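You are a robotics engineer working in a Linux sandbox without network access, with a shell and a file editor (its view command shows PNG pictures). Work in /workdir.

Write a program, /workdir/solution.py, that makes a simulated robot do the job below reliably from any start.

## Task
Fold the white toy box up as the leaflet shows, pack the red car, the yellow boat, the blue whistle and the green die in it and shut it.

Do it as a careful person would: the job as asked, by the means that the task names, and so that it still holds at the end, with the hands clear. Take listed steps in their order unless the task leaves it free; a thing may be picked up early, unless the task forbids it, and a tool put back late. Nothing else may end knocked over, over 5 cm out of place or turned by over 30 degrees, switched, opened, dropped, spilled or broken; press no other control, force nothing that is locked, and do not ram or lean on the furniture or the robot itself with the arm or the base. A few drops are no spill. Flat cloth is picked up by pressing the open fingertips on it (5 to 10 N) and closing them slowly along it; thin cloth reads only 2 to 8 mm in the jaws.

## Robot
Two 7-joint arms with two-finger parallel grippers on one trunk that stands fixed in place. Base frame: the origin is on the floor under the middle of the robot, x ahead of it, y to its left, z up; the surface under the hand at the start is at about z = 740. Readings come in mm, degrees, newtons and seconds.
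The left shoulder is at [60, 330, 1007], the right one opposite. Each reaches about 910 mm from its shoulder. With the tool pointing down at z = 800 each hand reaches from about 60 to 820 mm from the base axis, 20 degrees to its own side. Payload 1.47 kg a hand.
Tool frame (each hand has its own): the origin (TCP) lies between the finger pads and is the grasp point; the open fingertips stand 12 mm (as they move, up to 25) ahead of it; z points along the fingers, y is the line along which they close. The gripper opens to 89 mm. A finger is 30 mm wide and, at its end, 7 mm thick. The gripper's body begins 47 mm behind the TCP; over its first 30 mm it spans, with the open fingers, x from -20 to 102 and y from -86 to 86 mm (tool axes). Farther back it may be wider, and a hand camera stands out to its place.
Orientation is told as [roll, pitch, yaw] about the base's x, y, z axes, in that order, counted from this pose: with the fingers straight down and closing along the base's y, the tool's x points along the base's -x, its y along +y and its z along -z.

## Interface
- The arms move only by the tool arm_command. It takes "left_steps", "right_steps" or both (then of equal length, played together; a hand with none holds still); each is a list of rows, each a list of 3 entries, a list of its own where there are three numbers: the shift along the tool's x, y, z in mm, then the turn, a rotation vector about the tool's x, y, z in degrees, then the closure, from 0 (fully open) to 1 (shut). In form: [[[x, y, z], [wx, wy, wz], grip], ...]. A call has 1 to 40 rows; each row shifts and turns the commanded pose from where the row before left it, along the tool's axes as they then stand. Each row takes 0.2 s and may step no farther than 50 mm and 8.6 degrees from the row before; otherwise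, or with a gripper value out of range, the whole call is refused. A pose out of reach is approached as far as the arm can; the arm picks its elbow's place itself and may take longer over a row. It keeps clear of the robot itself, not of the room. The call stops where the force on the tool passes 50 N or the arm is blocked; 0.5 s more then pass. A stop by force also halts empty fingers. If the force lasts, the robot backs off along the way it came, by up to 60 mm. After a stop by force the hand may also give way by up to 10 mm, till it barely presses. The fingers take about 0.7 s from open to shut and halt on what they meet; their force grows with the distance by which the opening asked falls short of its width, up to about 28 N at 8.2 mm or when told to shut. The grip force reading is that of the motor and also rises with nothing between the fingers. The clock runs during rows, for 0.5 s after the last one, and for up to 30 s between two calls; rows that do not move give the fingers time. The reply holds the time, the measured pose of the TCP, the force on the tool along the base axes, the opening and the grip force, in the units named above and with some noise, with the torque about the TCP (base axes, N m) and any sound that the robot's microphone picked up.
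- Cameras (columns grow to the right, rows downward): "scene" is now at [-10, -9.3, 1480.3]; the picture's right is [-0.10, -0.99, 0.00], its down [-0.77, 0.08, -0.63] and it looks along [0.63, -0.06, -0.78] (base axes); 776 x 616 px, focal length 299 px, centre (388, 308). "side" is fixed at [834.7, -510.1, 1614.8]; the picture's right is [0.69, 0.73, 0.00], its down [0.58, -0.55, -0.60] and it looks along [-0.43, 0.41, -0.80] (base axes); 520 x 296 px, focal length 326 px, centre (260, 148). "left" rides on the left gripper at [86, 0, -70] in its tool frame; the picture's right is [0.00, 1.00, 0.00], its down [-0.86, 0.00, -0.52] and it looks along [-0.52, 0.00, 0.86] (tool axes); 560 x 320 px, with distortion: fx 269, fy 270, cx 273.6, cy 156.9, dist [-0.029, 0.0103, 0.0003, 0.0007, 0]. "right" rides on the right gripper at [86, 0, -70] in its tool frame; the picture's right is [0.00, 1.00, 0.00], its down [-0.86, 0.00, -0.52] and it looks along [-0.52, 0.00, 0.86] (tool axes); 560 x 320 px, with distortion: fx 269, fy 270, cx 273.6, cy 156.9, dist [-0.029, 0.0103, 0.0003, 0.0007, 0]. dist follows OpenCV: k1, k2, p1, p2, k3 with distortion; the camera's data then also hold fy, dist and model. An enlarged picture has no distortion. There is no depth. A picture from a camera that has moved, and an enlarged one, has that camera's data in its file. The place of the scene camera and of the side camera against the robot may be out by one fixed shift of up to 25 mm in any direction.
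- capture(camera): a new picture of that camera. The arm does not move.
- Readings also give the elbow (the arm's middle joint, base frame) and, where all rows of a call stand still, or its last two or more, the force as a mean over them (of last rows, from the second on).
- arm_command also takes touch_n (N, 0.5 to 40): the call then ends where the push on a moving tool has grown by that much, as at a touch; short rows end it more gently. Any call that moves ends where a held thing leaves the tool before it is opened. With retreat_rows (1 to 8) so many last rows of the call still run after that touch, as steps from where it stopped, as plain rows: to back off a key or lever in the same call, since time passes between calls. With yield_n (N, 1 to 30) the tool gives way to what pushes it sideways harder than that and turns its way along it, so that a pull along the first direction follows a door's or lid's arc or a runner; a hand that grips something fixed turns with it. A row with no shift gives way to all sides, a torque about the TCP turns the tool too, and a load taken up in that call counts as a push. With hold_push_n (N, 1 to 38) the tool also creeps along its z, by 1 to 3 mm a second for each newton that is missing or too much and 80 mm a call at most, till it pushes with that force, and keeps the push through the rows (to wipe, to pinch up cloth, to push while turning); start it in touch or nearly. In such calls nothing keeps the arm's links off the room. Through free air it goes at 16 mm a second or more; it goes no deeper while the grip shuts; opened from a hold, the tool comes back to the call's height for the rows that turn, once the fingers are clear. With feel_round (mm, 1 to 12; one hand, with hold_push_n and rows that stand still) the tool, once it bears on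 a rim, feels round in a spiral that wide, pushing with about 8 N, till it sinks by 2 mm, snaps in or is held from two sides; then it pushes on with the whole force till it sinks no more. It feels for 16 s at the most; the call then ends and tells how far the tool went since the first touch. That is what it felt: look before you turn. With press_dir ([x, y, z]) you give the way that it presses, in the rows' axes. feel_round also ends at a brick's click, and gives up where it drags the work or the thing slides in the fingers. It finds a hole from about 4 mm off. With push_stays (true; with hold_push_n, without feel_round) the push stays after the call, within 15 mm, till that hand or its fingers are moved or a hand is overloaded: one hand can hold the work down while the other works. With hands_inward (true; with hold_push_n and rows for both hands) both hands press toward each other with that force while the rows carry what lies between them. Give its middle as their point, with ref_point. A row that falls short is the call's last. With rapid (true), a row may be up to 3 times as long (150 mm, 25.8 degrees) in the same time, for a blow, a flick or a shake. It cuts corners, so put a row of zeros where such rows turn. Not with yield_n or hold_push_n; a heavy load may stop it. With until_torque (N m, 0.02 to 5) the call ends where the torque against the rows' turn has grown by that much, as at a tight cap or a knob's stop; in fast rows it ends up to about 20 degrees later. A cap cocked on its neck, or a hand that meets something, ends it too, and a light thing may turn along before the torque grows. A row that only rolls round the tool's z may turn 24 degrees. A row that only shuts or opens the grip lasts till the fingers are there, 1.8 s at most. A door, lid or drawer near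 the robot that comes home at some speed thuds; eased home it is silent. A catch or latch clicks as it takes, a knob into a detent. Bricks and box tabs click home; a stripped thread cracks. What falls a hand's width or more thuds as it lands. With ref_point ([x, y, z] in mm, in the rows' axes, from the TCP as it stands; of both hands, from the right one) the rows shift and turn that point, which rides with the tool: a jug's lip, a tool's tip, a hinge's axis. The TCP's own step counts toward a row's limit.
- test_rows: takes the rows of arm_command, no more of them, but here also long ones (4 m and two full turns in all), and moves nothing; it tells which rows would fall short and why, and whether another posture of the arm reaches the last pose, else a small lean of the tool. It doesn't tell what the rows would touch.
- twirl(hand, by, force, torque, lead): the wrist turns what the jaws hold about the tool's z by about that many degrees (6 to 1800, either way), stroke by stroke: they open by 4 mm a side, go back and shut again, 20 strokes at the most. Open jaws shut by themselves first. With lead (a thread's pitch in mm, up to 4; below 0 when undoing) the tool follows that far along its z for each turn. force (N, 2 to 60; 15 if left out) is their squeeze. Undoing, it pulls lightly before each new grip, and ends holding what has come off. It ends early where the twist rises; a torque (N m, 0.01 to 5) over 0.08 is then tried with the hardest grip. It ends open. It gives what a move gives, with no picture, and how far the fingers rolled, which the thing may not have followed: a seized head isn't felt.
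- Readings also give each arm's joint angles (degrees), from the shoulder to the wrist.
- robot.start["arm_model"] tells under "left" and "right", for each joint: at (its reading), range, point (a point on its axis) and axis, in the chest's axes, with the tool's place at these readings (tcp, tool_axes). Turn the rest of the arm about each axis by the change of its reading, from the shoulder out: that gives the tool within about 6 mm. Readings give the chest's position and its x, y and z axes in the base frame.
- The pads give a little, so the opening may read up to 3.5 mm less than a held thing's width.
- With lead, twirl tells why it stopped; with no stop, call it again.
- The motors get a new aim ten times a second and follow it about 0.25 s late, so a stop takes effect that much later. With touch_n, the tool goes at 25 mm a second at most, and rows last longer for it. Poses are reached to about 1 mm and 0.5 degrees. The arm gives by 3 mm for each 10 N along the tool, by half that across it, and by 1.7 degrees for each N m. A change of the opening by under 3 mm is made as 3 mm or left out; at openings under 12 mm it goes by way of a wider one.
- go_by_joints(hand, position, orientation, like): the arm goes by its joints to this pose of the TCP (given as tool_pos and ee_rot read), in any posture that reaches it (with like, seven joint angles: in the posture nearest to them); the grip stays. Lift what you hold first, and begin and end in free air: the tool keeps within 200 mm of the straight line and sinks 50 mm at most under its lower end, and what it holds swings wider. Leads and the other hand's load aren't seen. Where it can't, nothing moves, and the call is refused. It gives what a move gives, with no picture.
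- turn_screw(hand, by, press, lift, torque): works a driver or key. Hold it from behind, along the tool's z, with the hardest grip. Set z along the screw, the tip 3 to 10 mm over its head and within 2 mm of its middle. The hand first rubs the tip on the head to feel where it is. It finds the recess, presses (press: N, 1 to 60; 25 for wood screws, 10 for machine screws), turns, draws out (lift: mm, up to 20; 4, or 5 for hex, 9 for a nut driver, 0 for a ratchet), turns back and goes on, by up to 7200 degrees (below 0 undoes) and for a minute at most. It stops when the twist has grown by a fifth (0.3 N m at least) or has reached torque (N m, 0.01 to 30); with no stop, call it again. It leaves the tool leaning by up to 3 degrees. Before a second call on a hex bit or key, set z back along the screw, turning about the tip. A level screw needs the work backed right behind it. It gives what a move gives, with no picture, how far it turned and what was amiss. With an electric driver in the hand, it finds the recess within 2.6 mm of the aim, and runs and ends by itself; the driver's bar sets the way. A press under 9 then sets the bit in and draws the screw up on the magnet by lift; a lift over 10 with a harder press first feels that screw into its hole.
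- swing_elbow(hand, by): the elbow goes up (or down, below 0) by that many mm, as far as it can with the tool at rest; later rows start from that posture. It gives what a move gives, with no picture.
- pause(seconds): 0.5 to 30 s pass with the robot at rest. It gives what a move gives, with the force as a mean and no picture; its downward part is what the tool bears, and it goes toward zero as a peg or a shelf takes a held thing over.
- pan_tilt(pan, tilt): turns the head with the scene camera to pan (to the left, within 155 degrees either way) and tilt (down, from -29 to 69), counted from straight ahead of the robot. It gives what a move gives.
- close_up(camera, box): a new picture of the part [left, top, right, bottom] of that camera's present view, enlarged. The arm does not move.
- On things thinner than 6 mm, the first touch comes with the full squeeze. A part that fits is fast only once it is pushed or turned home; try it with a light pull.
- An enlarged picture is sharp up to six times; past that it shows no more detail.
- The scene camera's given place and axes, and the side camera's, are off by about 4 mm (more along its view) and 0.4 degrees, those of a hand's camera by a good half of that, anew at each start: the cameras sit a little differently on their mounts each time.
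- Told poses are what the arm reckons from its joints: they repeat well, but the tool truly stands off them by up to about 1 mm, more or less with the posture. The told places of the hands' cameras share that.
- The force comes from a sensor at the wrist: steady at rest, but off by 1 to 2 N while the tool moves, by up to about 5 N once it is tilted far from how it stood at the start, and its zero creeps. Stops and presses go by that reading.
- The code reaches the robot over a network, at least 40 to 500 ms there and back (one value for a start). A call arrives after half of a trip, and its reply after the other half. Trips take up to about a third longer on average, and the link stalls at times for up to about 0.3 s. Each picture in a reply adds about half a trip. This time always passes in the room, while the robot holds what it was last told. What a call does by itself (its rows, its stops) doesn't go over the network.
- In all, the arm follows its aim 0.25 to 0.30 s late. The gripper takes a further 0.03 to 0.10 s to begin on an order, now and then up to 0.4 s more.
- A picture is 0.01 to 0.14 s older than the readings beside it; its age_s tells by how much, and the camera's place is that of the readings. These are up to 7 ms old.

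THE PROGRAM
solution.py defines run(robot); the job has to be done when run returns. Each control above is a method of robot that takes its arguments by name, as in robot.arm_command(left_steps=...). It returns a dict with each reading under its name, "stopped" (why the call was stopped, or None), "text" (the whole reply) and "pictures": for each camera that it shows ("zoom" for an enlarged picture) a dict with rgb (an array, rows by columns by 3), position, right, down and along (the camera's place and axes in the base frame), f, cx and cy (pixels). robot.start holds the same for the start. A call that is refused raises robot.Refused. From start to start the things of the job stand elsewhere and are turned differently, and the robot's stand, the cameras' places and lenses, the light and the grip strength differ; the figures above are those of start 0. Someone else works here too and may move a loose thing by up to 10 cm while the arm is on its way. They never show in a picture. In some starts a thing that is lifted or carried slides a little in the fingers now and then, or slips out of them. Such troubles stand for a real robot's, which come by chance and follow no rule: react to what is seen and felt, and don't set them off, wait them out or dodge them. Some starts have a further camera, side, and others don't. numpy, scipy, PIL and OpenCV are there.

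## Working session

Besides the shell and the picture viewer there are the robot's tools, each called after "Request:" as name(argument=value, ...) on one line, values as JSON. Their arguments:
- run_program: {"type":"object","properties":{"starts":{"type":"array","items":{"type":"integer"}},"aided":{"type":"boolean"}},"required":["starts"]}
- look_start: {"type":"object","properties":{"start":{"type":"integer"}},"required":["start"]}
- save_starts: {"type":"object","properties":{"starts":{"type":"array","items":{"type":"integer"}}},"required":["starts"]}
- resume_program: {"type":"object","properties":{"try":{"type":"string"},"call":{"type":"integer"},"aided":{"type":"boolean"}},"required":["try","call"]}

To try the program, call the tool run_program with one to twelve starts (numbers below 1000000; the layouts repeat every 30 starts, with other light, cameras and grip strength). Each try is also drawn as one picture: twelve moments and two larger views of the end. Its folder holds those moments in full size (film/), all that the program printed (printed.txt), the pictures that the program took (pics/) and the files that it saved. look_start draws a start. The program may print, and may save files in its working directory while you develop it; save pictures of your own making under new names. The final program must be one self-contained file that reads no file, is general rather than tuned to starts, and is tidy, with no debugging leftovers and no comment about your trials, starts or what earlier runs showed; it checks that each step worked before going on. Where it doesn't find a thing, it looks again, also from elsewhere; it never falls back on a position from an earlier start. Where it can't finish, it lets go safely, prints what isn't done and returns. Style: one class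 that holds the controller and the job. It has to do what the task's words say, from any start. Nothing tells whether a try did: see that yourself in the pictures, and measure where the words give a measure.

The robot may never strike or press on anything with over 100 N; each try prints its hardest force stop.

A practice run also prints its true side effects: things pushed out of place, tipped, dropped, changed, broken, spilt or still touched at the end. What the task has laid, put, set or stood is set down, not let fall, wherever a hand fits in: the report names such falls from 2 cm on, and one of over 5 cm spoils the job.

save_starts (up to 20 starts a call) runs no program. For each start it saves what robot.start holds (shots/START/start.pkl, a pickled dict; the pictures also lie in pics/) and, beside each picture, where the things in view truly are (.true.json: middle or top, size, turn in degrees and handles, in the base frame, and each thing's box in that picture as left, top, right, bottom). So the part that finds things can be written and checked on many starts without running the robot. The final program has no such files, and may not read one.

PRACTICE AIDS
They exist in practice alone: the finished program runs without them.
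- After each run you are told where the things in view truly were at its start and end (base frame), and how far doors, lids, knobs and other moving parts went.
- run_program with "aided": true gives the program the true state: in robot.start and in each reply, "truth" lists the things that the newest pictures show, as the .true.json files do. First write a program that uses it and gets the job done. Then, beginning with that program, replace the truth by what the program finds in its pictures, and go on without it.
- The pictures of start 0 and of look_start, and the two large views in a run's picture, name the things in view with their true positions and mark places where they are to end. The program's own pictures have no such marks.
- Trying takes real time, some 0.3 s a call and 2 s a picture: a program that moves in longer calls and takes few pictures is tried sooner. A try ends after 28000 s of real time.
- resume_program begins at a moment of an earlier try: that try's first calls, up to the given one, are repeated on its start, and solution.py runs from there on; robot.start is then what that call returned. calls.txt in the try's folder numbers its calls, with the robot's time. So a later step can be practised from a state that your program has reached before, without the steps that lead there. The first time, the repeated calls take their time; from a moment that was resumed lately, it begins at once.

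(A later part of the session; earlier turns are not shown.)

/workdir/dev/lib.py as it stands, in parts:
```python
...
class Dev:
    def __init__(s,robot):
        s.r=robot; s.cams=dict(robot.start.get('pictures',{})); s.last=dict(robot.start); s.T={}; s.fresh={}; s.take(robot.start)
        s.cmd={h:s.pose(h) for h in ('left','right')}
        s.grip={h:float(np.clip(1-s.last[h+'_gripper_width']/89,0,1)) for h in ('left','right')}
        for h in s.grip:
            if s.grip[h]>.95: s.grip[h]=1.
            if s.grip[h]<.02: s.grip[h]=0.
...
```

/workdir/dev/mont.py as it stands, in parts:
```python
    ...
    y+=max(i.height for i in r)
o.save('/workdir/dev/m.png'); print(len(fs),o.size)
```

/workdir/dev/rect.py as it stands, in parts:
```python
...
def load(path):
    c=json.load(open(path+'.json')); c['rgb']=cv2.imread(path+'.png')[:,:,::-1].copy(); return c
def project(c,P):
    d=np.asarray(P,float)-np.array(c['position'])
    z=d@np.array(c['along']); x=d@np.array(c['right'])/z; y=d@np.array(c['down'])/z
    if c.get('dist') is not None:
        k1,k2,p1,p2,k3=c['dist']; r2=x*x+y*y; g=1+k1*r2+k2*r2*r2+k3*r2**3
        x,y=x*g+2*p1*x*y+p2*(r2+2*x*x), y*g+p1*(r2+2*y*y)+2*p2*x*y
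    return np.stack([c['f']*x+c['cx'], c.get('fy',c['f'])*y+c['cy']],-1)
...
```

Request:
run_program(starts=[1], aided=true)

```text
start 1: the program ran to its end; ended at 39 s after 18 calls; force stops 0; side effects: none; picture: runs/015_start1/film.png
truly, at the start (base frame, mm): white toy box middle [557.0, 73.0, 741.0], turned 179.0 degrees; red car middle [514.0, 417.0, 749.0], turned -73.0 degrees; white toy box inside top [557.0, 72.0, 742.0], turned 179.0 degrees; yellow boat middle [820.0, -345.0, 750.0], turned -41.0 degrees; blue whistle middle [647.0, -408.0, 748.0], turned -94.0 degrees; green die middle [678.0, 366.0, 750.0], turned 95.0 degrees; white toy box inner wall middle [561.0, 227.0, 741.0], turned to -0.0 degrees (shut 90.0, open 0.0); white toy box right front ear middle [448.0, 174.0, 741.0], turned to -0.0 degrees (shut 90.0, open 0.0); white toy box wall top middle [560.0, 199.0, 741.0], turned to -0.0 degrees (shut 90.0, open 0.0); white toy box front wall middle [559.0, 171.0, 741.0], turned to -0.0 degrees (shut 90.0, open 0.0); white toy box right lid wing middle [450.0, -121.0, 741.0], turned to 0.0 degrees (shut 90.0, open 0.0); white toy box lid flap middle [550.0, -210.0, 741.0], turned to 0.0 degrees (shut 90.0, open 0.0); white toy box right side middle [445.0, 75.0, 741.0], turned to -0.0 degrees (shut 90.0, open 0.0); white toy box left front ear middle [671.0, 169.0, 741.0], turned to -0.0 degrees (shut 90.0, open 0.0); white toy box lid middle [552.0, -120.0, 741.0], turned to 0.0 degrees (shut 90.0, open 0.0); white toy box right back ear middle [443.0, -22.0, 741.0], turned to 0.0 degrees (shut 90.0, open 0.0)
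truly, at the end (base frame, mm): white toy box middle [560.0, 73.0, 741.0], turned 179.0 degrees; red car middle [514.0, 417.0, 749.0], turned -73.0 degrees; white toy box inside top [560.0, 72.0, 742.0], turned 179.0 degrees; yellow boat middle [820.0, -345.0, 750.0], turned -41.0 degrees; blue whistle middle [647.0, -408.0, 748.0], turned -94.0 degrees; green die middle [678.0, 366.0, 750.0], turned 95.0 degrees; white toy box left side middle [672.0, 70.0, 741.0], turned to -0.0 degrees (shut 90.0, open 0.0); white toy box right side middle [448.0, 75.0, 741.0], turned to 0.1 degrees (shut 90.0, open 0.0); white toy box right back ear middle [446.0, -22.0, 741.0], turned to 0.0 degrees (shut 90.0, open 0.0); white toy box left back ear middle [669.0, -27.0, 741.0], turned to 0.1 degrees (shut 90.0, open 0.0); white toy box left front ear middle [674.0, 169.0, 741.0], turned to 0.0 degrees (shut 90.0, open 0.0); white toy box right front ear middle [450.0, 174.0, 741.0], turned to -0.0 degrees (shut 90.0, open 0.0); white toy box right lid wing middle [452.0, -121.0, 741.0], turned to 0.0 degrees (shut 90.0, open 0.0); white toy box left lid wing middle [657.0, -126.0, 741.0], turned to 0.0 degrees (shut 90.0, open 0.0); white toy box back wall middle [557.0, -25.0, 741.0], turned to -0.0 degrees (shut 90.0, open 0.0); leaflet middle [929.0, 57.0, 873.0], turned -90.0 degrees
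truly, parts that move: white toy box inner wall turns from 90 (shut) to 0 (open) degrees: -0 at the start, -0 to -0 on the way, -0 at the end; white toy box right front ear turns from 90 (shut) to 0 (open) degrees: -0 at the start, -0 to -0 on the way, -0 at the end; white toy box wall top turns from 90 (shut) to 0 (open) degrees: -0 at the start, -0 to -0 on the way, -0 at the end; white toy box front wall turns from 90 (shut) to 0 (open) degrees: -0 at the start, -0 to -0 on the way, -0 at the end; white toy box right lid wing turns from 90 (shut) to 0 (open) degrees: 0 at the start, 0 to 0 on the way, 0 at the end; white toy box lid flap turns from 90 (shut) to 0 (open) degrees: 0 at the start, 0 to 0 on the way, 0 at the end; white toy box right side turns from 90 (shut) to 0 (open) degrees: -0 at the start, -0 to 0.1 on the way, 0.1 at the end; white toy box left front ear turns from 90 (shut) to 0 (open) degrees: -0 at the start, -0 to -0 on the way, 0 at the end
like [ 24.9  68.3  -0.   23.    0.   88.6 113.8]
joints left [705.3  30.2 890.1] [ 26.1  66.8  -5.3  25.8   4.8  87.5 112.9] 
t=11.9 l p[707.5  31.3 763.4] err[1.  0.7 8.4] F[-0.1  0.3  0.6] w0.0 stopped in row 11 (left hand): the force on the tool changed by as much as was asked; the commanded pose now lies on the row's line, as far along as the tool got 
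like [ 32.9  11.7  14.4 116.2  -3.6  52.5 -39.8]
joints right [406.1  35.6 889.4] [ 32.9  11.7  14.4 116.2  -3.7  52.6 -39.9] 
t=19.7 r p[407.3  36.4 764. ] err[0.7 0.6 9. ] F[0.4 0.  0.4] w0.0 stopped in row 9 (right hand): the force on the tool changed by as much as was asked; the commanded pose now lies on the row's line, as far along as the tool got 
t=22.2 l p[700.   30.3 764.9] err[ 0.5 -0.4  1.3] F[ 0.6 -0.5  1.3] w0.0 r p[412.6  35.1 764.3] err[-1.  -0.6  0.1] F[-0.3  0.2 -0.6] w0.0  
    {} [559.0, 73.0, 741.0] 179.0 0
t=23.8 l p[699.3  31.1 767.1] err[-0.   0.4 -0.6] F[ 0.   0.  -0.1] w0.0 r p[412.9  35.1 768.2] err[-0.9 -0.6 -0.1] F[0.3 0.  0.1] w0.0  
    {} [560.0, 73.0, 741.0] 179.0 0
t=25.5 l p[699.3  31.  772.1] err[0.6 0.3 0.1] F[-0.1  0.1 -0.3] w0.0 r p[413.6  34.8 772.5] err[-0.7 -0.9 -0.1] F[ 0.5 -0.1 -0.7] w0.0  
    {} [560.0, 73.0, 741.0] 179.0 0
t=27.2 l p[698.3  30.2 776.5] err[ 0.5 -0.5  0.4] F[0.1 0.2 0. ] w0.0 r p[414.9  35.  777.5] err[-0.4 -0.6  0.8] F[ 0.4 -0.3 -0.3] w0.0  
    {} [560.0, 73.0, 741.0] 179.0 0
t=28.9 l p[697.9  30.6 779.5] err[ 1.5 -0.1 -0.7] F[ 0.2 -0.2 -0.1] w0.0 r p[415.9  34.9 780.6] err[-0.7 -0.7 -0.2] F[ 0.1 -0.2  0. ] w0.0  
    {} [560.0, 73.0, 741.0] 179.0 0
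t=30.6 l p[693.6  30.3 787.8] err[ 0.9 -0.5 -0.2] F[ 0.   0.1 -0.2] w0.0 r p[419.   34.6 788.4] err[-1.4 -1.  -0.2] F[ 0.5 -0.2 -0.3] w0.0  
    {} [560.0, 73.0, 741.0] 179.0 0
t=32.3 l p[685.5  31.  797.1] err[ 0.9  0.1 -1. ] F[-0.1  0.2 -0.3] w0.0 r p[426.9  35.5 798.6] err[-1.6  0.1 -0.1] F[ 0.  -0.3  0.2] w0.0  
    {} [560.0, 73.0, 741.0] 179.0 0
t=34.1 l p[675.7  31.  805.3] err[ 1.7 -0.1 -0.5] F[-0.3  0.1 -0.1] w0.0 r p[438.2  35.1 805.9] err[-0.9 -0.1 -0.5] F[ 0.2 -0.6  0.1] w0.0  
    {} [560.0, 73.0, 741.0] 179.0 0
t=35.8 l p[667.7  31.3 809.2] err[ 1.7  0.  -0. ] F[0.1 0.  0.1] w0.0 r p[445.7  34.6 809.9] err[-1.4 -0.5  0.1] F[ 0.3 -0.2 -0.1] w0.0  
    {} [560.0, 73.0, 741.0] 179.0 0
t=38.5 l p[718.9  30.7 808.3] err[ 1.2  0.3 -0.9] F[-0.2 -0.1 -0.3] w0.0 r p[394.3  34.8 809.6] err[-1.4 -0.7 -0.3] F[ 0.4 -0.4 -0.3] w0.0  
    {} [560.0, 73.0, 741.0] 179.0 0
```

```bash
cd /workdir; head -c 1200 runs/015_start1/printed.txt
```

```text
like [ 24.9  68.3  -0.   23.    0.   88.6 113.8]
joints left [705.3  30.2 890.1] [ 26.1  66.8  -5.3  25.8   4.8  87.5 112.9] 
t=11.9 l p[707.5  31.3 763.4] err[1.  0.7 8.4] F[-0.1  0.3  0.6] w0.0 stopped in row 11 (left hand): the force on the tool changed by as much as was asked; the commanded pose now lies on the row's line, as far along as the tool got 
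like [ 32.9  11.7  14.4 116.2  -3.6  52.5 -39.8]
joints right [406.1  35.6 889.4] [ 32.9  11.7  14.4 116.2  -3.7  52.6 -39.9] 
t=19.7 r p[407.3  36.4 764. ] err[0.7 0.6 9. ] F[0.4 0.  0.4] w0.0 stopped in row 9 (right hand): the force on the tool changed by as much as was asked; the commanded pose now lies on the row's line, as far along as the tool got 
t=22.2 l p[700.   30.3 764.9] err[ 0.5 -0.4  1.3] F[ 0.6 -0.5  1.3] w0.0 r p[412.6  35.1 764.3] err[-1.  -0.6  0.1] F[-0.3  0.2 -0.6] w0.0  
    {} [559.0, 73.0, 741.0] 179.0 0
t=23.8 l p[699.3  31.1 767.1] err[-0.   0.4 -0.6] F[ 0.   0.  -0.1] w0.0 r p[412.9  35.1 768.2] err[-0.9 -0.6 -0.1] F[0.3 0.  0.1] w0.0  
    {} [560.0, 73.0, 741.0] 179.0 0
t=25.5 l p[699.3  31.  772.1] err[0.6 0.3 0.1] F[-0.1  0.1 -0.3] w0.0 r p[413.6  34.8 772.5] err[-0.7 -0.9 -0.1] F[ 0.5 -0.1 -0.7] w0
```

```bash
cd /workdir; cat > dev/top.py <<'EOF'
import sys; sys.path.insert(0,'/workdir/dev')
from rect import *
import pickle
ims=[]
for s in range(20):
    c=pickle.load(open(f'shots/{s}/start.pkl','rb'))['pictures']['scene']
    k=3.4
    X,Y=np.meshgrid(np.arange(1150,200,-k),np.arange(800,-800,-k),indexing='ij')
    uv=project(c,np.stack([X,Y,740+0*X],-1)).astype(np.float32)
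    im=cv2.remap(np.ascontiguousarray(c['rgb']),uv[...,0]-.5,uv[...,1]-.5,cv2.INTER_LINEAR)
    for x in range(300,1101,100):
        r=int((1150-x)/k); im[r,::4]=(0,255,255); cv2.putText(im,str(x),(0,r),0,.35,(0,255,255))
    for y in range(-600,601,200):
        r=int((800-y)/k); im[::4,r]=(0,255,255); cv2.putText(im,str(y),(r,im.shape[0]-3),0,.35,(0,255,255))
    cv2.putText(im,str(s),(30,25),0,.8,(255,0,0),2)
    ims.append(im)
cv2.imwrite('dev/m.png',np.vstack([np.hstack(ims[i:i+4]) for i in range(0,20,4)])[:,:,::-1])
EOF
python3 dev/top.py
```

```text
(no output)
```

View /workdir/dev/m.png

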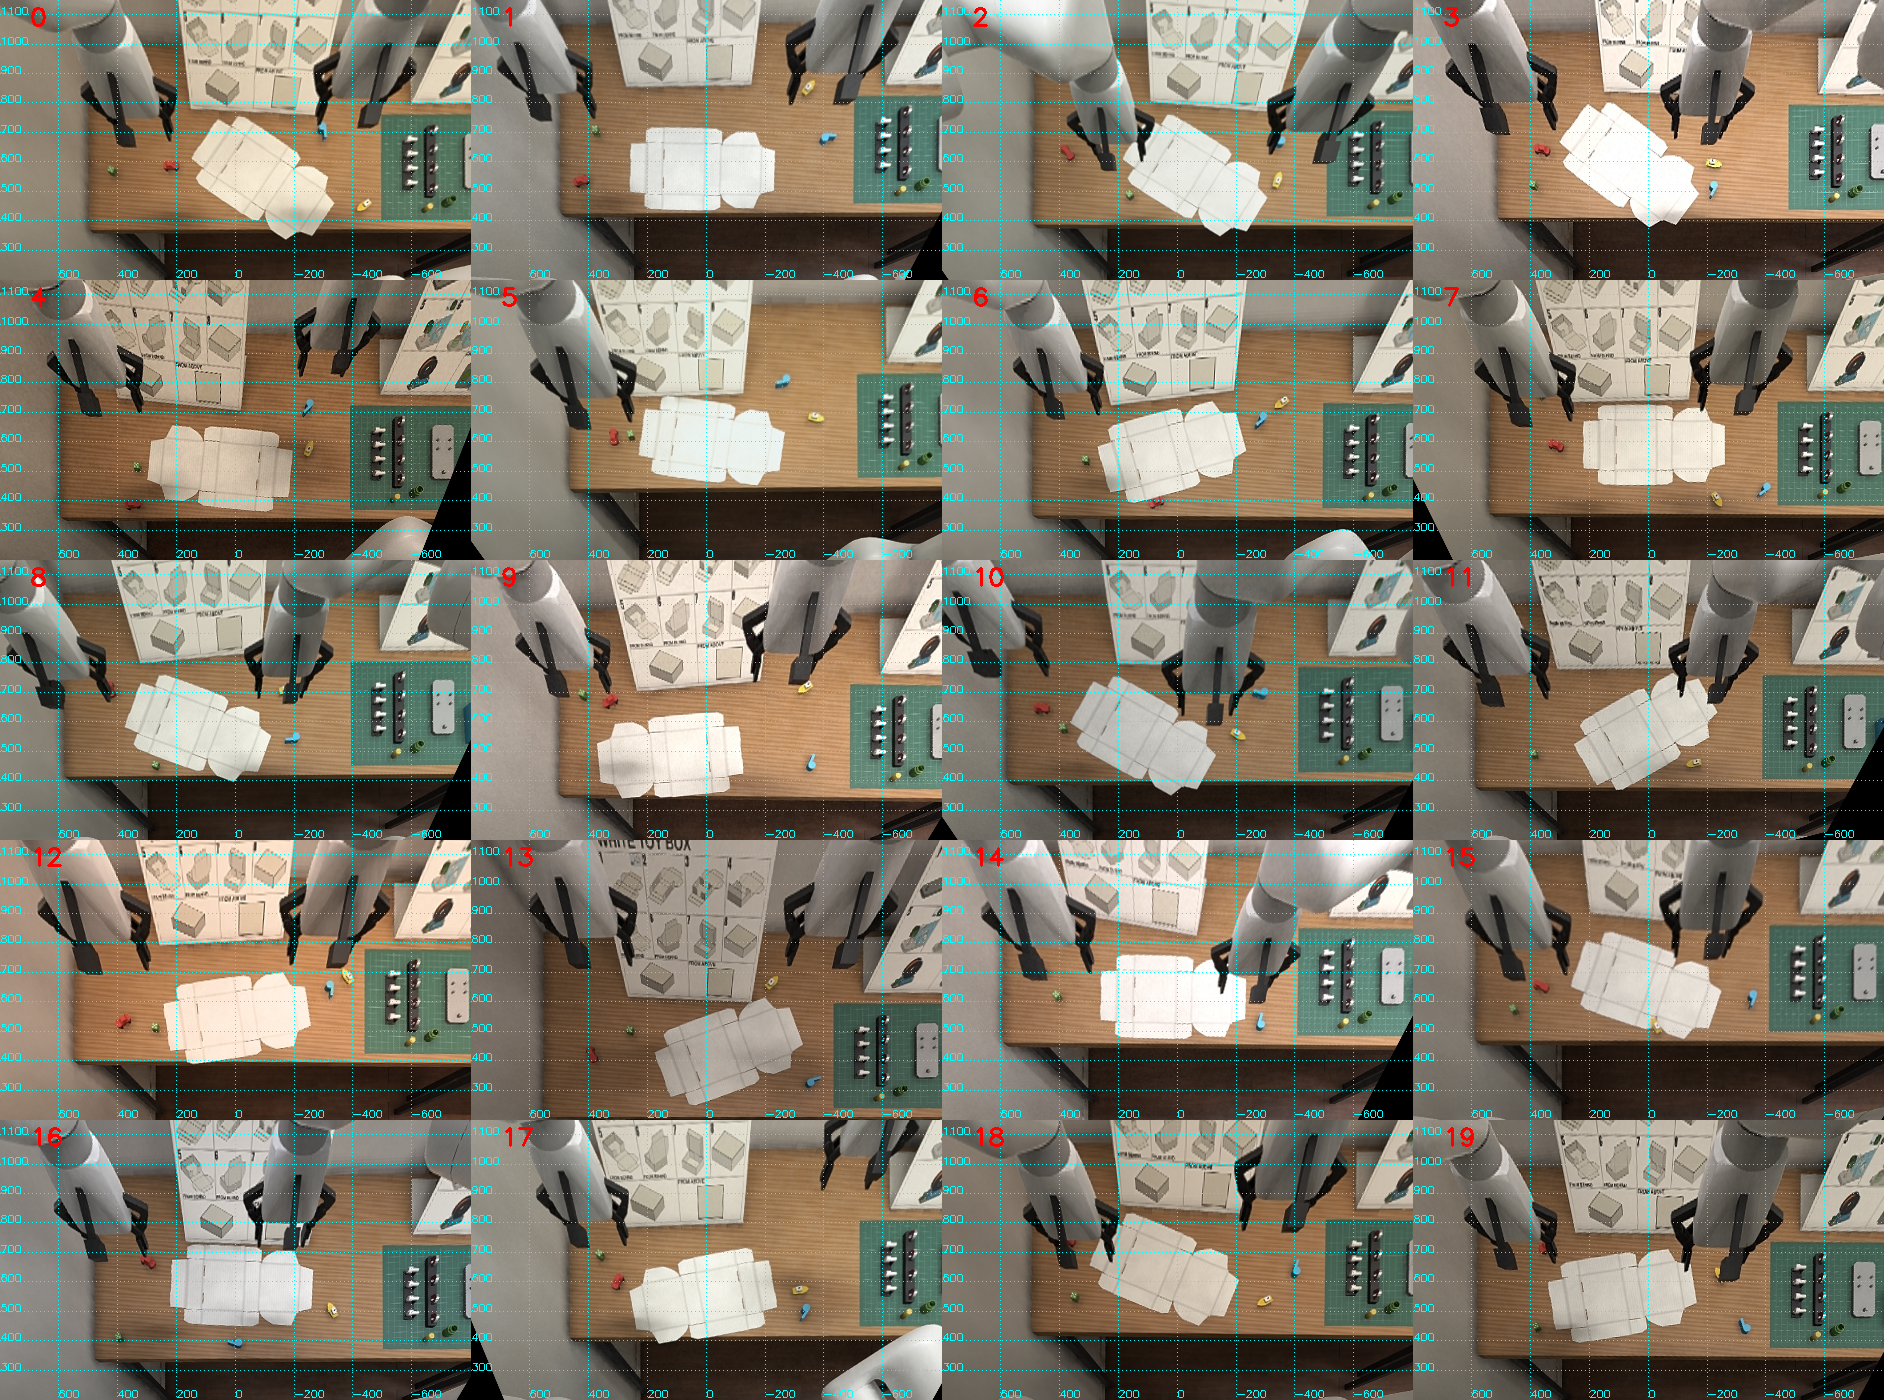

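```bash
cd /workdir && ls && cat dev/lib.py && cat mk.sh && ls runs
```

```text
dev
mk.sh
pics
runs
shots
solution.py
start0
import numpy as np, cv2, time
from scipy.spatial.transform import Rotation as Rot
np.set_printoptions(precision=1, suppress=True, linewidth=200)
R0=np.diag([-1.,1.,-1.])
def unit(v):
    v=np.asarray(v,float); return v/np.linalg.norm(v)
def rot(axis,deg): return Rot.from_rotvec(unit(axis)*np.radians(deg)).as_matrix()
def frame(z,y):
    z=unit(z); y=np.asarray(y,float); y=unit(y-z*(y@z)); return np.stack([np.cross(y,z),y,z],1)
def framex(z,x):
    z=unit(z); x=np.asarray(x,float); x=unit(x-z*(x@z)); return np.stack([x,np.cross(z,x),z],1)
class Dev:
    def __init__(s,robot):
        s.r=robot; s.cams=dict(robot.start.get('pictures',{})); s.last=dict(robot.start); s.T={}; s.fresh={}; s.take(robot.start)
        s.cmd={h:s.pose(h) for h in ('left','right')}
        s.grip={h:float(np.clip(1-s.last[h+'_gripper_width']/89,0,1)) for h in ('left','right')}
        for h in s.grip:
            if s.grip[h]>.95: s.grip[h]=1.
            if s.grip[h]<.02: s.grip[h]=0.
    def take(s,r):
        s.last.update(r)
        for t in r.get('truth',[]) or []: k=t['name'].replace('white toy box ',''); s.T[k]=t; s.fresh[k]=s.last['clock']
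        return r
    def pose(s,h):
        return np.array(s.last[h+'_tool_pos'],float), Rot.from_euler('xyz',s.last[h+'_ee_rot'],degrees=True).as_matrix()@R0
    def rows(s,h,way,step=40,turn=8):
        p,R=s.cmd[h]; out=[]; g=s.grip[h]
        for w in way:
            q=p if w[0] is None else np.asarray(w[0],float); Q=R if len(w)<2 or w[1] is None else w[1]
            g1=w[2] if len(w)>2 and w[2] is not None else g
            rv=Rot.from_matrix(R.T@Q).as_rotvec()
            n=max(1,int(np.ceil(max(np.linalg.norm(q-p)/step,np.degrees(np.linalg.norm(rv))/turn)-1e-6)))
            if len(w)>3: n=max(n,w[3])
            d=(q-p)/n; dR=Rot.from_rotvec(rv/n).as_matrix()
            for i in range(n):
                out.append([(R.T@d).tolist(),np.degrees(rv/n).tolist(),float(g+(g1-g)*(i+1)/n) if len(w)>3 else float(g1)]); R=R@dR
            p=q; g=g1
        return out,(p,R),g
    def move(s,left=None,right=None,step=40,turn=8,quiet=False,**kw):
        a={}; end={}
        for h,w in (('left',left),('right',right)):
            if w is not None:
                a[h],end[h],s.grip[h]=s.rows(h,w,step,turn)
        n=max(len(v) for v in a.values())
        for h in a: a[h]+=[[[0,0,0],[0,0,0],s.grip[h]]]*(n-len(a[h]))
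        for i in range(0,n,40):
            r=s.take(s.r.arm_command(**{h+'_steps':a[h][i:i+40] for h in a},**kw))
            if r['stopped']: break
        for h in a:
            s.cmd[h]=s.pose(h) if (r['stopped'] or any(k.startswith(h+' hand out of reach') for k in r) or np.linalg.norm(s.pose(h)[0]-end[h][0])>8 or 'hold_push_n' in kw or 'yield_n' in kw) else end[h]
        if not quiet or r['stopped'] or any('reach' in k or 'leant' in k for k in r):
            extra=[k for k in r if k not in ('stopped','text','truth','pictures','clock','chest position','chest axes','head pan, tilt') and not k.startswith(('left_','right_')) and 'joints allow' not in k and not k.startswith('stop')]
            print('t=%.1f'%r['clock'],' '.join('%s p%s err%s F%s w%.1f'%(h[0],s.pose(h)[0],s.pose(h)[0]-end[h][0],np.array(r[h+'_force']),r[h+'_gripper_width']) for h in a),r['stopped'] or '',[(k,r[k]) for k in extra] or '')
        return r
    def go(s,h,*way,**kw): return s.move(**{h:list(way)},**kw)
    def joints(s,h,p,R,**kw):
        e=Rot.from_matrix(R@R0.T).as_euler('xyz',degrees=True)
        r=s.take(s.r.go_by_joints(hand=h,position=list(map(float,p)),orientation=e.tolist(),**kw)); s.cmd[h]=s.pose(h)
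        print('joints',h,s.pose(h)[0],np.array(r[h+'_joint angles']),r['stopped'] or '')
        return r
    def posture(s,h,p,R):
        import pickle
        if not hasattr(s,'arm'):
            s.arm={k:Arm(MODEL[k]) for k in MODEL}
        a=s.arm[h]; best=None
        for j7 in (-120,0,120):
          for j5 in (-60,0,60):
            q0=np.array([25,15,0,100,j5,60,j7],float)
            pull=np.array([25,15,0,100,0,60,0.])
            q,e=a.ik(p,R,q0,pull)
            c=e*100+np.sum((np.abs(q-a.rng.mean(1))/(np.diff(a.rng)[:,0]/2))**4)+abs(q[2])/90+(5 if q[5]<5 else 0)
            if best is None or c<best[0]: best=(c,q,e)
        return best[1]
    def fly(s,h,p,R):
        q=s.posture(h,p,R); print('like',q)
        return s.joints(h,p,R,like=q.tolist())
    def cap(s,cam='scene'): return s.take(s.r.capture(camera=cam))
    def zoom(s,P,size=300,cam='scene'):
        c=s.cams.get(cam)
        if c is None or cam in('left','right'): c=s.cams[cam]=s.cap(cam)['pictures'][cam]
        d=np.asarray(P,float)-c['position']; z=d@np.array(c['along'])
        u=c['cx']+c['f']*(d@np.array(c['right']))/z; v=c['cy']+c['f']*(d@np.array(c['down']))/z
        H,W=c['rgb'].shape[:2]; w=c['f']*size/z/2; hh=w*H/W
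        u=np.clip(u,w,W-w); v=np.clip(v,hh,H-hh)
        return s.take(s.r.close_up(camera=cam,box=[int(u-w),int(v-hh),int(u+w),int(v+hh)]))
    def angles(s):
        print('   ',{k:t['now'] for k,t in s.T.items() if 'now' in t and abs(t['now'])>1.5}, s.T['white toy box']['centre'],s.T['white toy box']['yaw'],s.T['white toy box']['tilt'])
    def box(s):
        b=s.T['white toy box']; s.B=rot([0,0,1],b['yaw']); s.c=np.array(b['centre'],float); s.c[2]=740
        L={'back wall':(0,72),'front wall':(0,-72),'left side':(-86,0),'right side':(86,0)}
        A=[(0,0)]+[L[k] for k in L if k in s.T and s.fresh.get(k)==s.fresh['white toy box']]; W=[b['centre'][:2]]+[s.T[k]['pivot'][:2] for k in L if k in s.T and s.fresh.get(k)==s.fresh['white toy box']]
        A=np.array(A,float); W=np.array(W,float)
        s.c[:2]=(W-A@s.B[:2,:2].T).mean(0)
    def P(s,x,y,z): return s.c+s.B@np.array([x,y,z],float)
    def V(s,x,y,z): return s.B@np.array([x,y,z],float)
class Arm:
    def __init__(s,m,chest=(0,0,1007.)):
        s.at=np.array(m['at']); s.rng=np.array(m['range']); s.pt=np.array(m['point'])+chest
        s.ax=np.array([unit(a) for a in m['axis']]); s.tcp=np.array(m['tcp'])+chest
        u,_,vt=np.linalg.svd(np.array(m['tool_axes']).T); s.R=u@vt
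    def fk(s,q):
        R=np.eye(3); t=np.zeros(3); P=[]; A=[]
        M=Rot.from_rotvec(s.ax*np.radians(q-s.at)[:,None]).as_matrix()
        for i in range(7):
            P.append(R@s.pt[i]+t); A.append(R@s.ax[i])
            t=t+R@(s.pt[i]-M[i]@s.pt[i]); R=R@M[i]
        return R@s.tcp+t,R@s.R,np.array(P),np.array(A)
    def ik(s,p,R,q0,pull=None,n=60):
        q=np.array(q0,float)
        for it in range(n):
            c,C,P,A=s.fk(q)
            e=np.r_[p-c,200*Rot.from_matrix(R@C.T).as_rotvec()]
            J=np.vstack([np.cross(A,c-P).T,200*A.T])
            Ji=J.T@np.linalg.inv(J@J.T+100*np.eye(6))
            dq=Ji@e
            if pull is not None and it<n-8:
                dq+=(np.eye(7)-np.linalg.pinv(J)@J)@np.radians(pull-q)*.3
            elif np.abs(e).max()<.05: break
            dq*=min(1,.3/max(np.abs(dq).max(),1e-9))
            q=np.clip(q+np.degrees(dq),s.rng[:,0]+2,s.rng[:,1]-2)
        return q,np.abs(e).max()
MODEL={'left': {'at': [25.67, -12.48, -18.23, 121.11, -4.2, 70.88, -170.83], 'range': [[-175.0, 175.0], [-116.0, 118.0], [-175.0, 175.0], [-3.0, 181.0], [-175.0, 175.0], [-95.0, 178.0], [-175.0, 175.0]], 'point': [[60.0, 330.0, 0.0], [60.0, 330.0, 0.0], [2.9, 357.4, 286.1], [53.9, 351.1, 296.9], [399.2, 300.9, 257.3], [399.2, 300.9, 257.3], [474.1, 288.9, 160.2]], 'axis': [[0.0, 0.0, -1.0], [0.4332, 0.9013, 0.0], [0.1948, -0.0936, -0.9764], [0.1361, 0.9884, -0.0676], [-0.9323, 0.1509, 0.3287], [0.1603, 0.9871, 0.0015], [0.0011, -0.0017, 1.0]], 'slides': [False, False, False, False, False, False, False], 'tcp': [474.0, 289.1, 10.4], 'tool_axes': [[-1.0, 0.001, 0.0011], [0.001, 1.0, 0.0017], [-0.0011, 0.0017, -1.0]]}, 'right': {'at': [98.88, -41.1, -57.69, 113.19, -33.81, 91.59, -132.11], 'range': [[-175.0, 175.0], [-116.0, 118.0], [-175.0,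 175.0], [-3.0, 181.0], [-175.0, 175.0], [-95.0, 178.0], [-175.0, 175.0]], 'point': [[60.0, -330.0, 0.0], [60.0, -330.0, 0.0], [89.7, -520.3, 220.8], [130.3, -492.6, 239.2], [390.8, -268.8, 312.6], [390.8, -268.8, 312.6], [441.7, -212.6, 215.5]], 'axis': [[0.0, 0.0, 1.0], [-0.988, -0.1543, 0.0], [0.1014, -0.6495, 0.7535], [-0.6263, 0.5468, 0.5556], [0.6705, 0.7415, 0.0262], [-0.7417, 0.6707, -0.0008], [-0.0005, -0.0017, -1.0]], 'slides': [False, False, False, False, False, False, False], 'tcp': [441.6, -212.8, 65.7], 'tool_axes': [[-1.0, 0.0003, 0.0005], [0.0003, 1.0, -0.0017], [-0.0005, -0.0017, -1.0]]}}
Z=np.array([0,0,1.])
#!/bin/bash
cat /workdir/dev/lib.py - > /workdir/solution.py
002_start0
003_start1
004_start1
005_start1
006_start1
007_start1
008_start1
009_start1
010_start1
011_start1
012_start1
013_start1
014_start1
015_start1
```

View /workdir/start0/pics/000_scene.png

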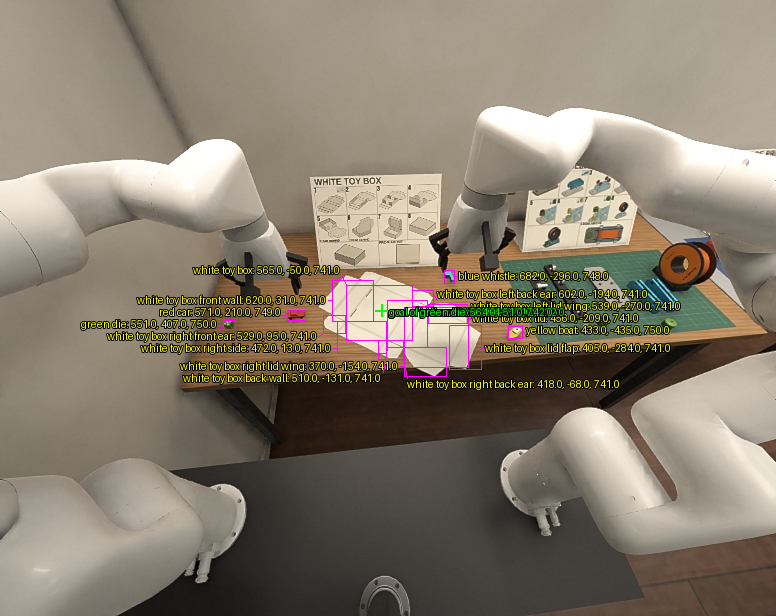

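```bash
cd /workdir && ls pics dev runs/002_start0 runs/002_start0/pics runs/003_start1/pics; cat runs/002_start0/calls.txt | head -30; cat start0/pics/000_scene.true.json 2>/dev/null | head -c 5000
```

```text
dev:
all.png
kin.py
leaf.png
lib.py
m.png
mont.py
r.png
rect.py
top.py

pics:

runs/002_start0:
calls.txt
film
film.png
pics
printed.txt
solution.py

runs/002_start0/pics:
000_left.json
000_left.png
000_right.json
000_right.png
000_scene.json
000_scene.png
000_side.json
000_side.png
001_zoom.json
001_zoom.png
002_zoom.json
002_zoom.png
003_zoom.json
003_zoom.png
004_zoom.json
004_zoom.png
005_zoom.json
005_zoom.png
006_zoom.json
006_zoom.png

runs/003_start1/pics:
000_left.json
000_left.png
000_right.json
000_right.png
000_scene.json
000_scene.png
000_side.json
000_side.png
006_zoom.json
006_zoom.png
008_zoom.json
008_zoom.png
011_zoom.json
011_zoom.png
014_zoom.json
014_zoom.png
015_zoom.json
015_zoom.png
017_zoom.json
017_zoom.png
1 0.2 s close_up
2 0.5 s close_up
3 0.9 s close_up
4 1.2 s close_up
5 1.5 s close_up
6 1.9 s close_up
```

View /workdir/dev/leaf.png

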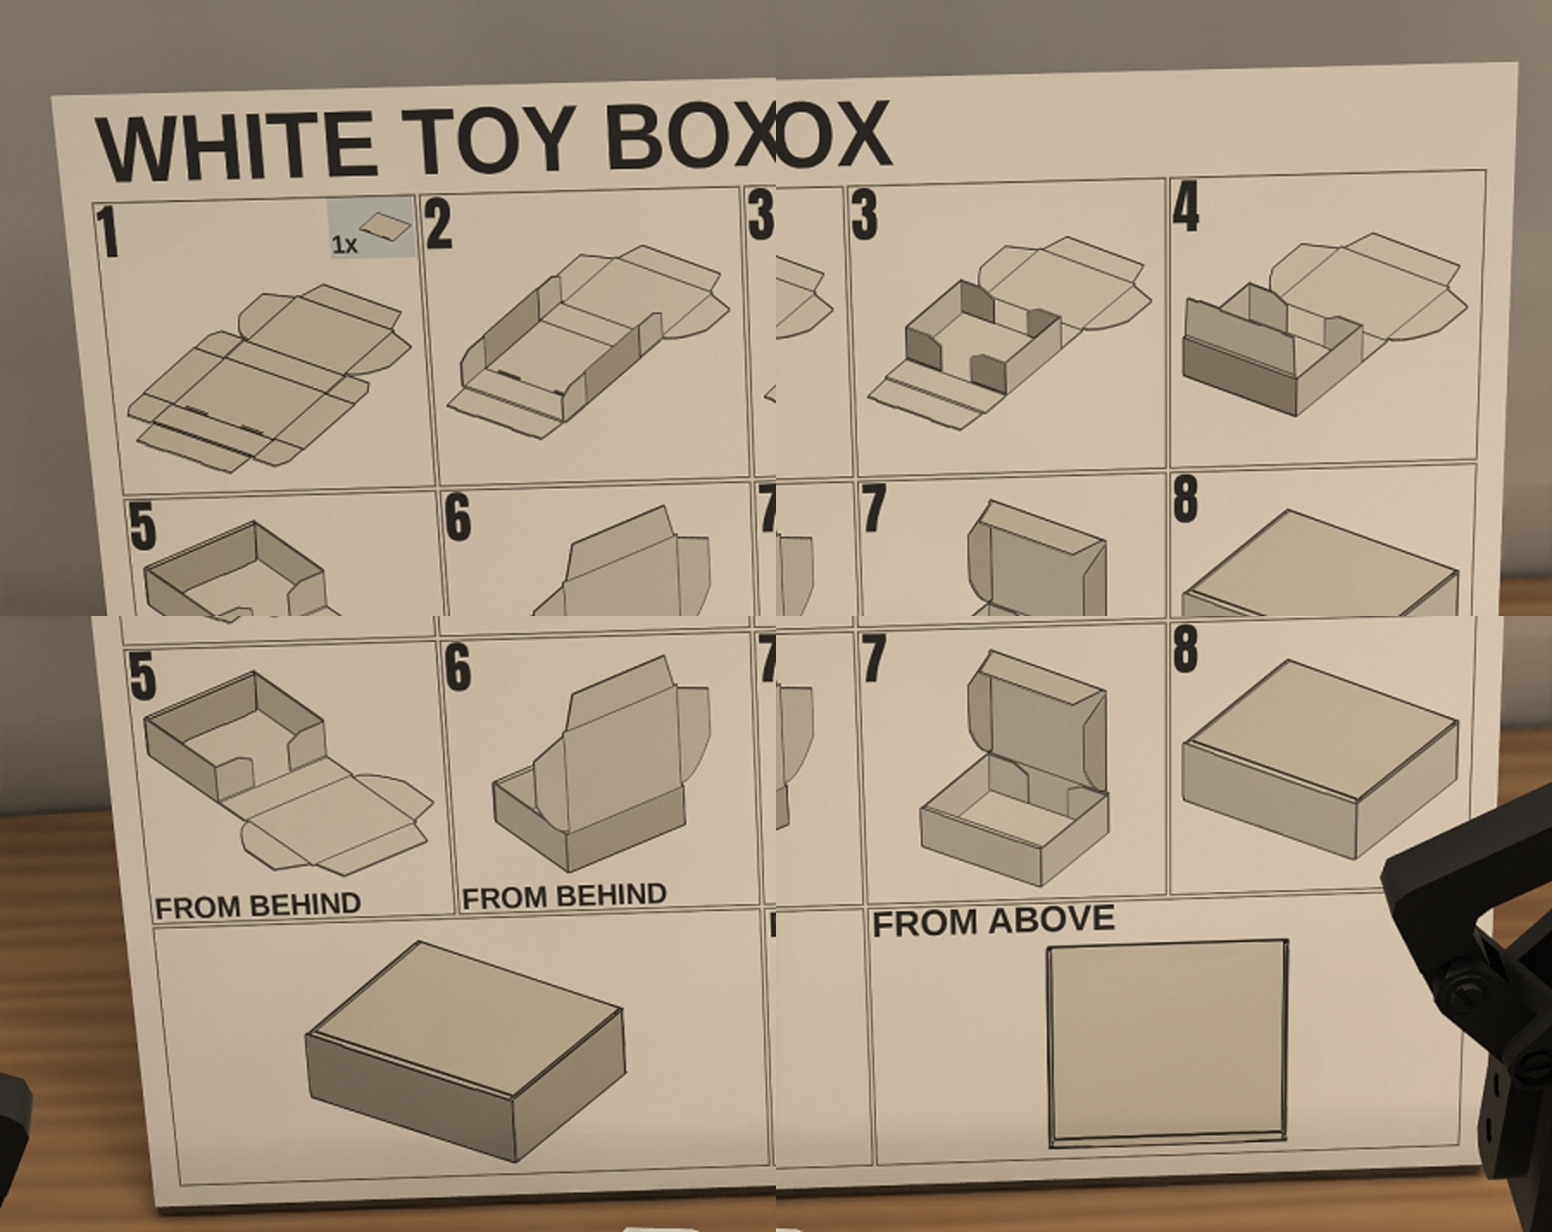

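```bash
cd /workdir && ls shots/1 shots/1/pics; cat shots/1/pics/000_scene.true.json | python3 -c "
import json,sys
for t in json.load(sys.stdin): print(t)
" | cut -c1-420
```

```text
shots/1:
pics
start.pkl

shots/1/pics:
000_left.json
000_left.png
000_left.true.json
000_right.json
000_right.png
000_right.true.json
000_scene.json
000_scene.png
000_scene.true.json
000_side.json
000_side.png
000_side.true.json
time_s
things
```

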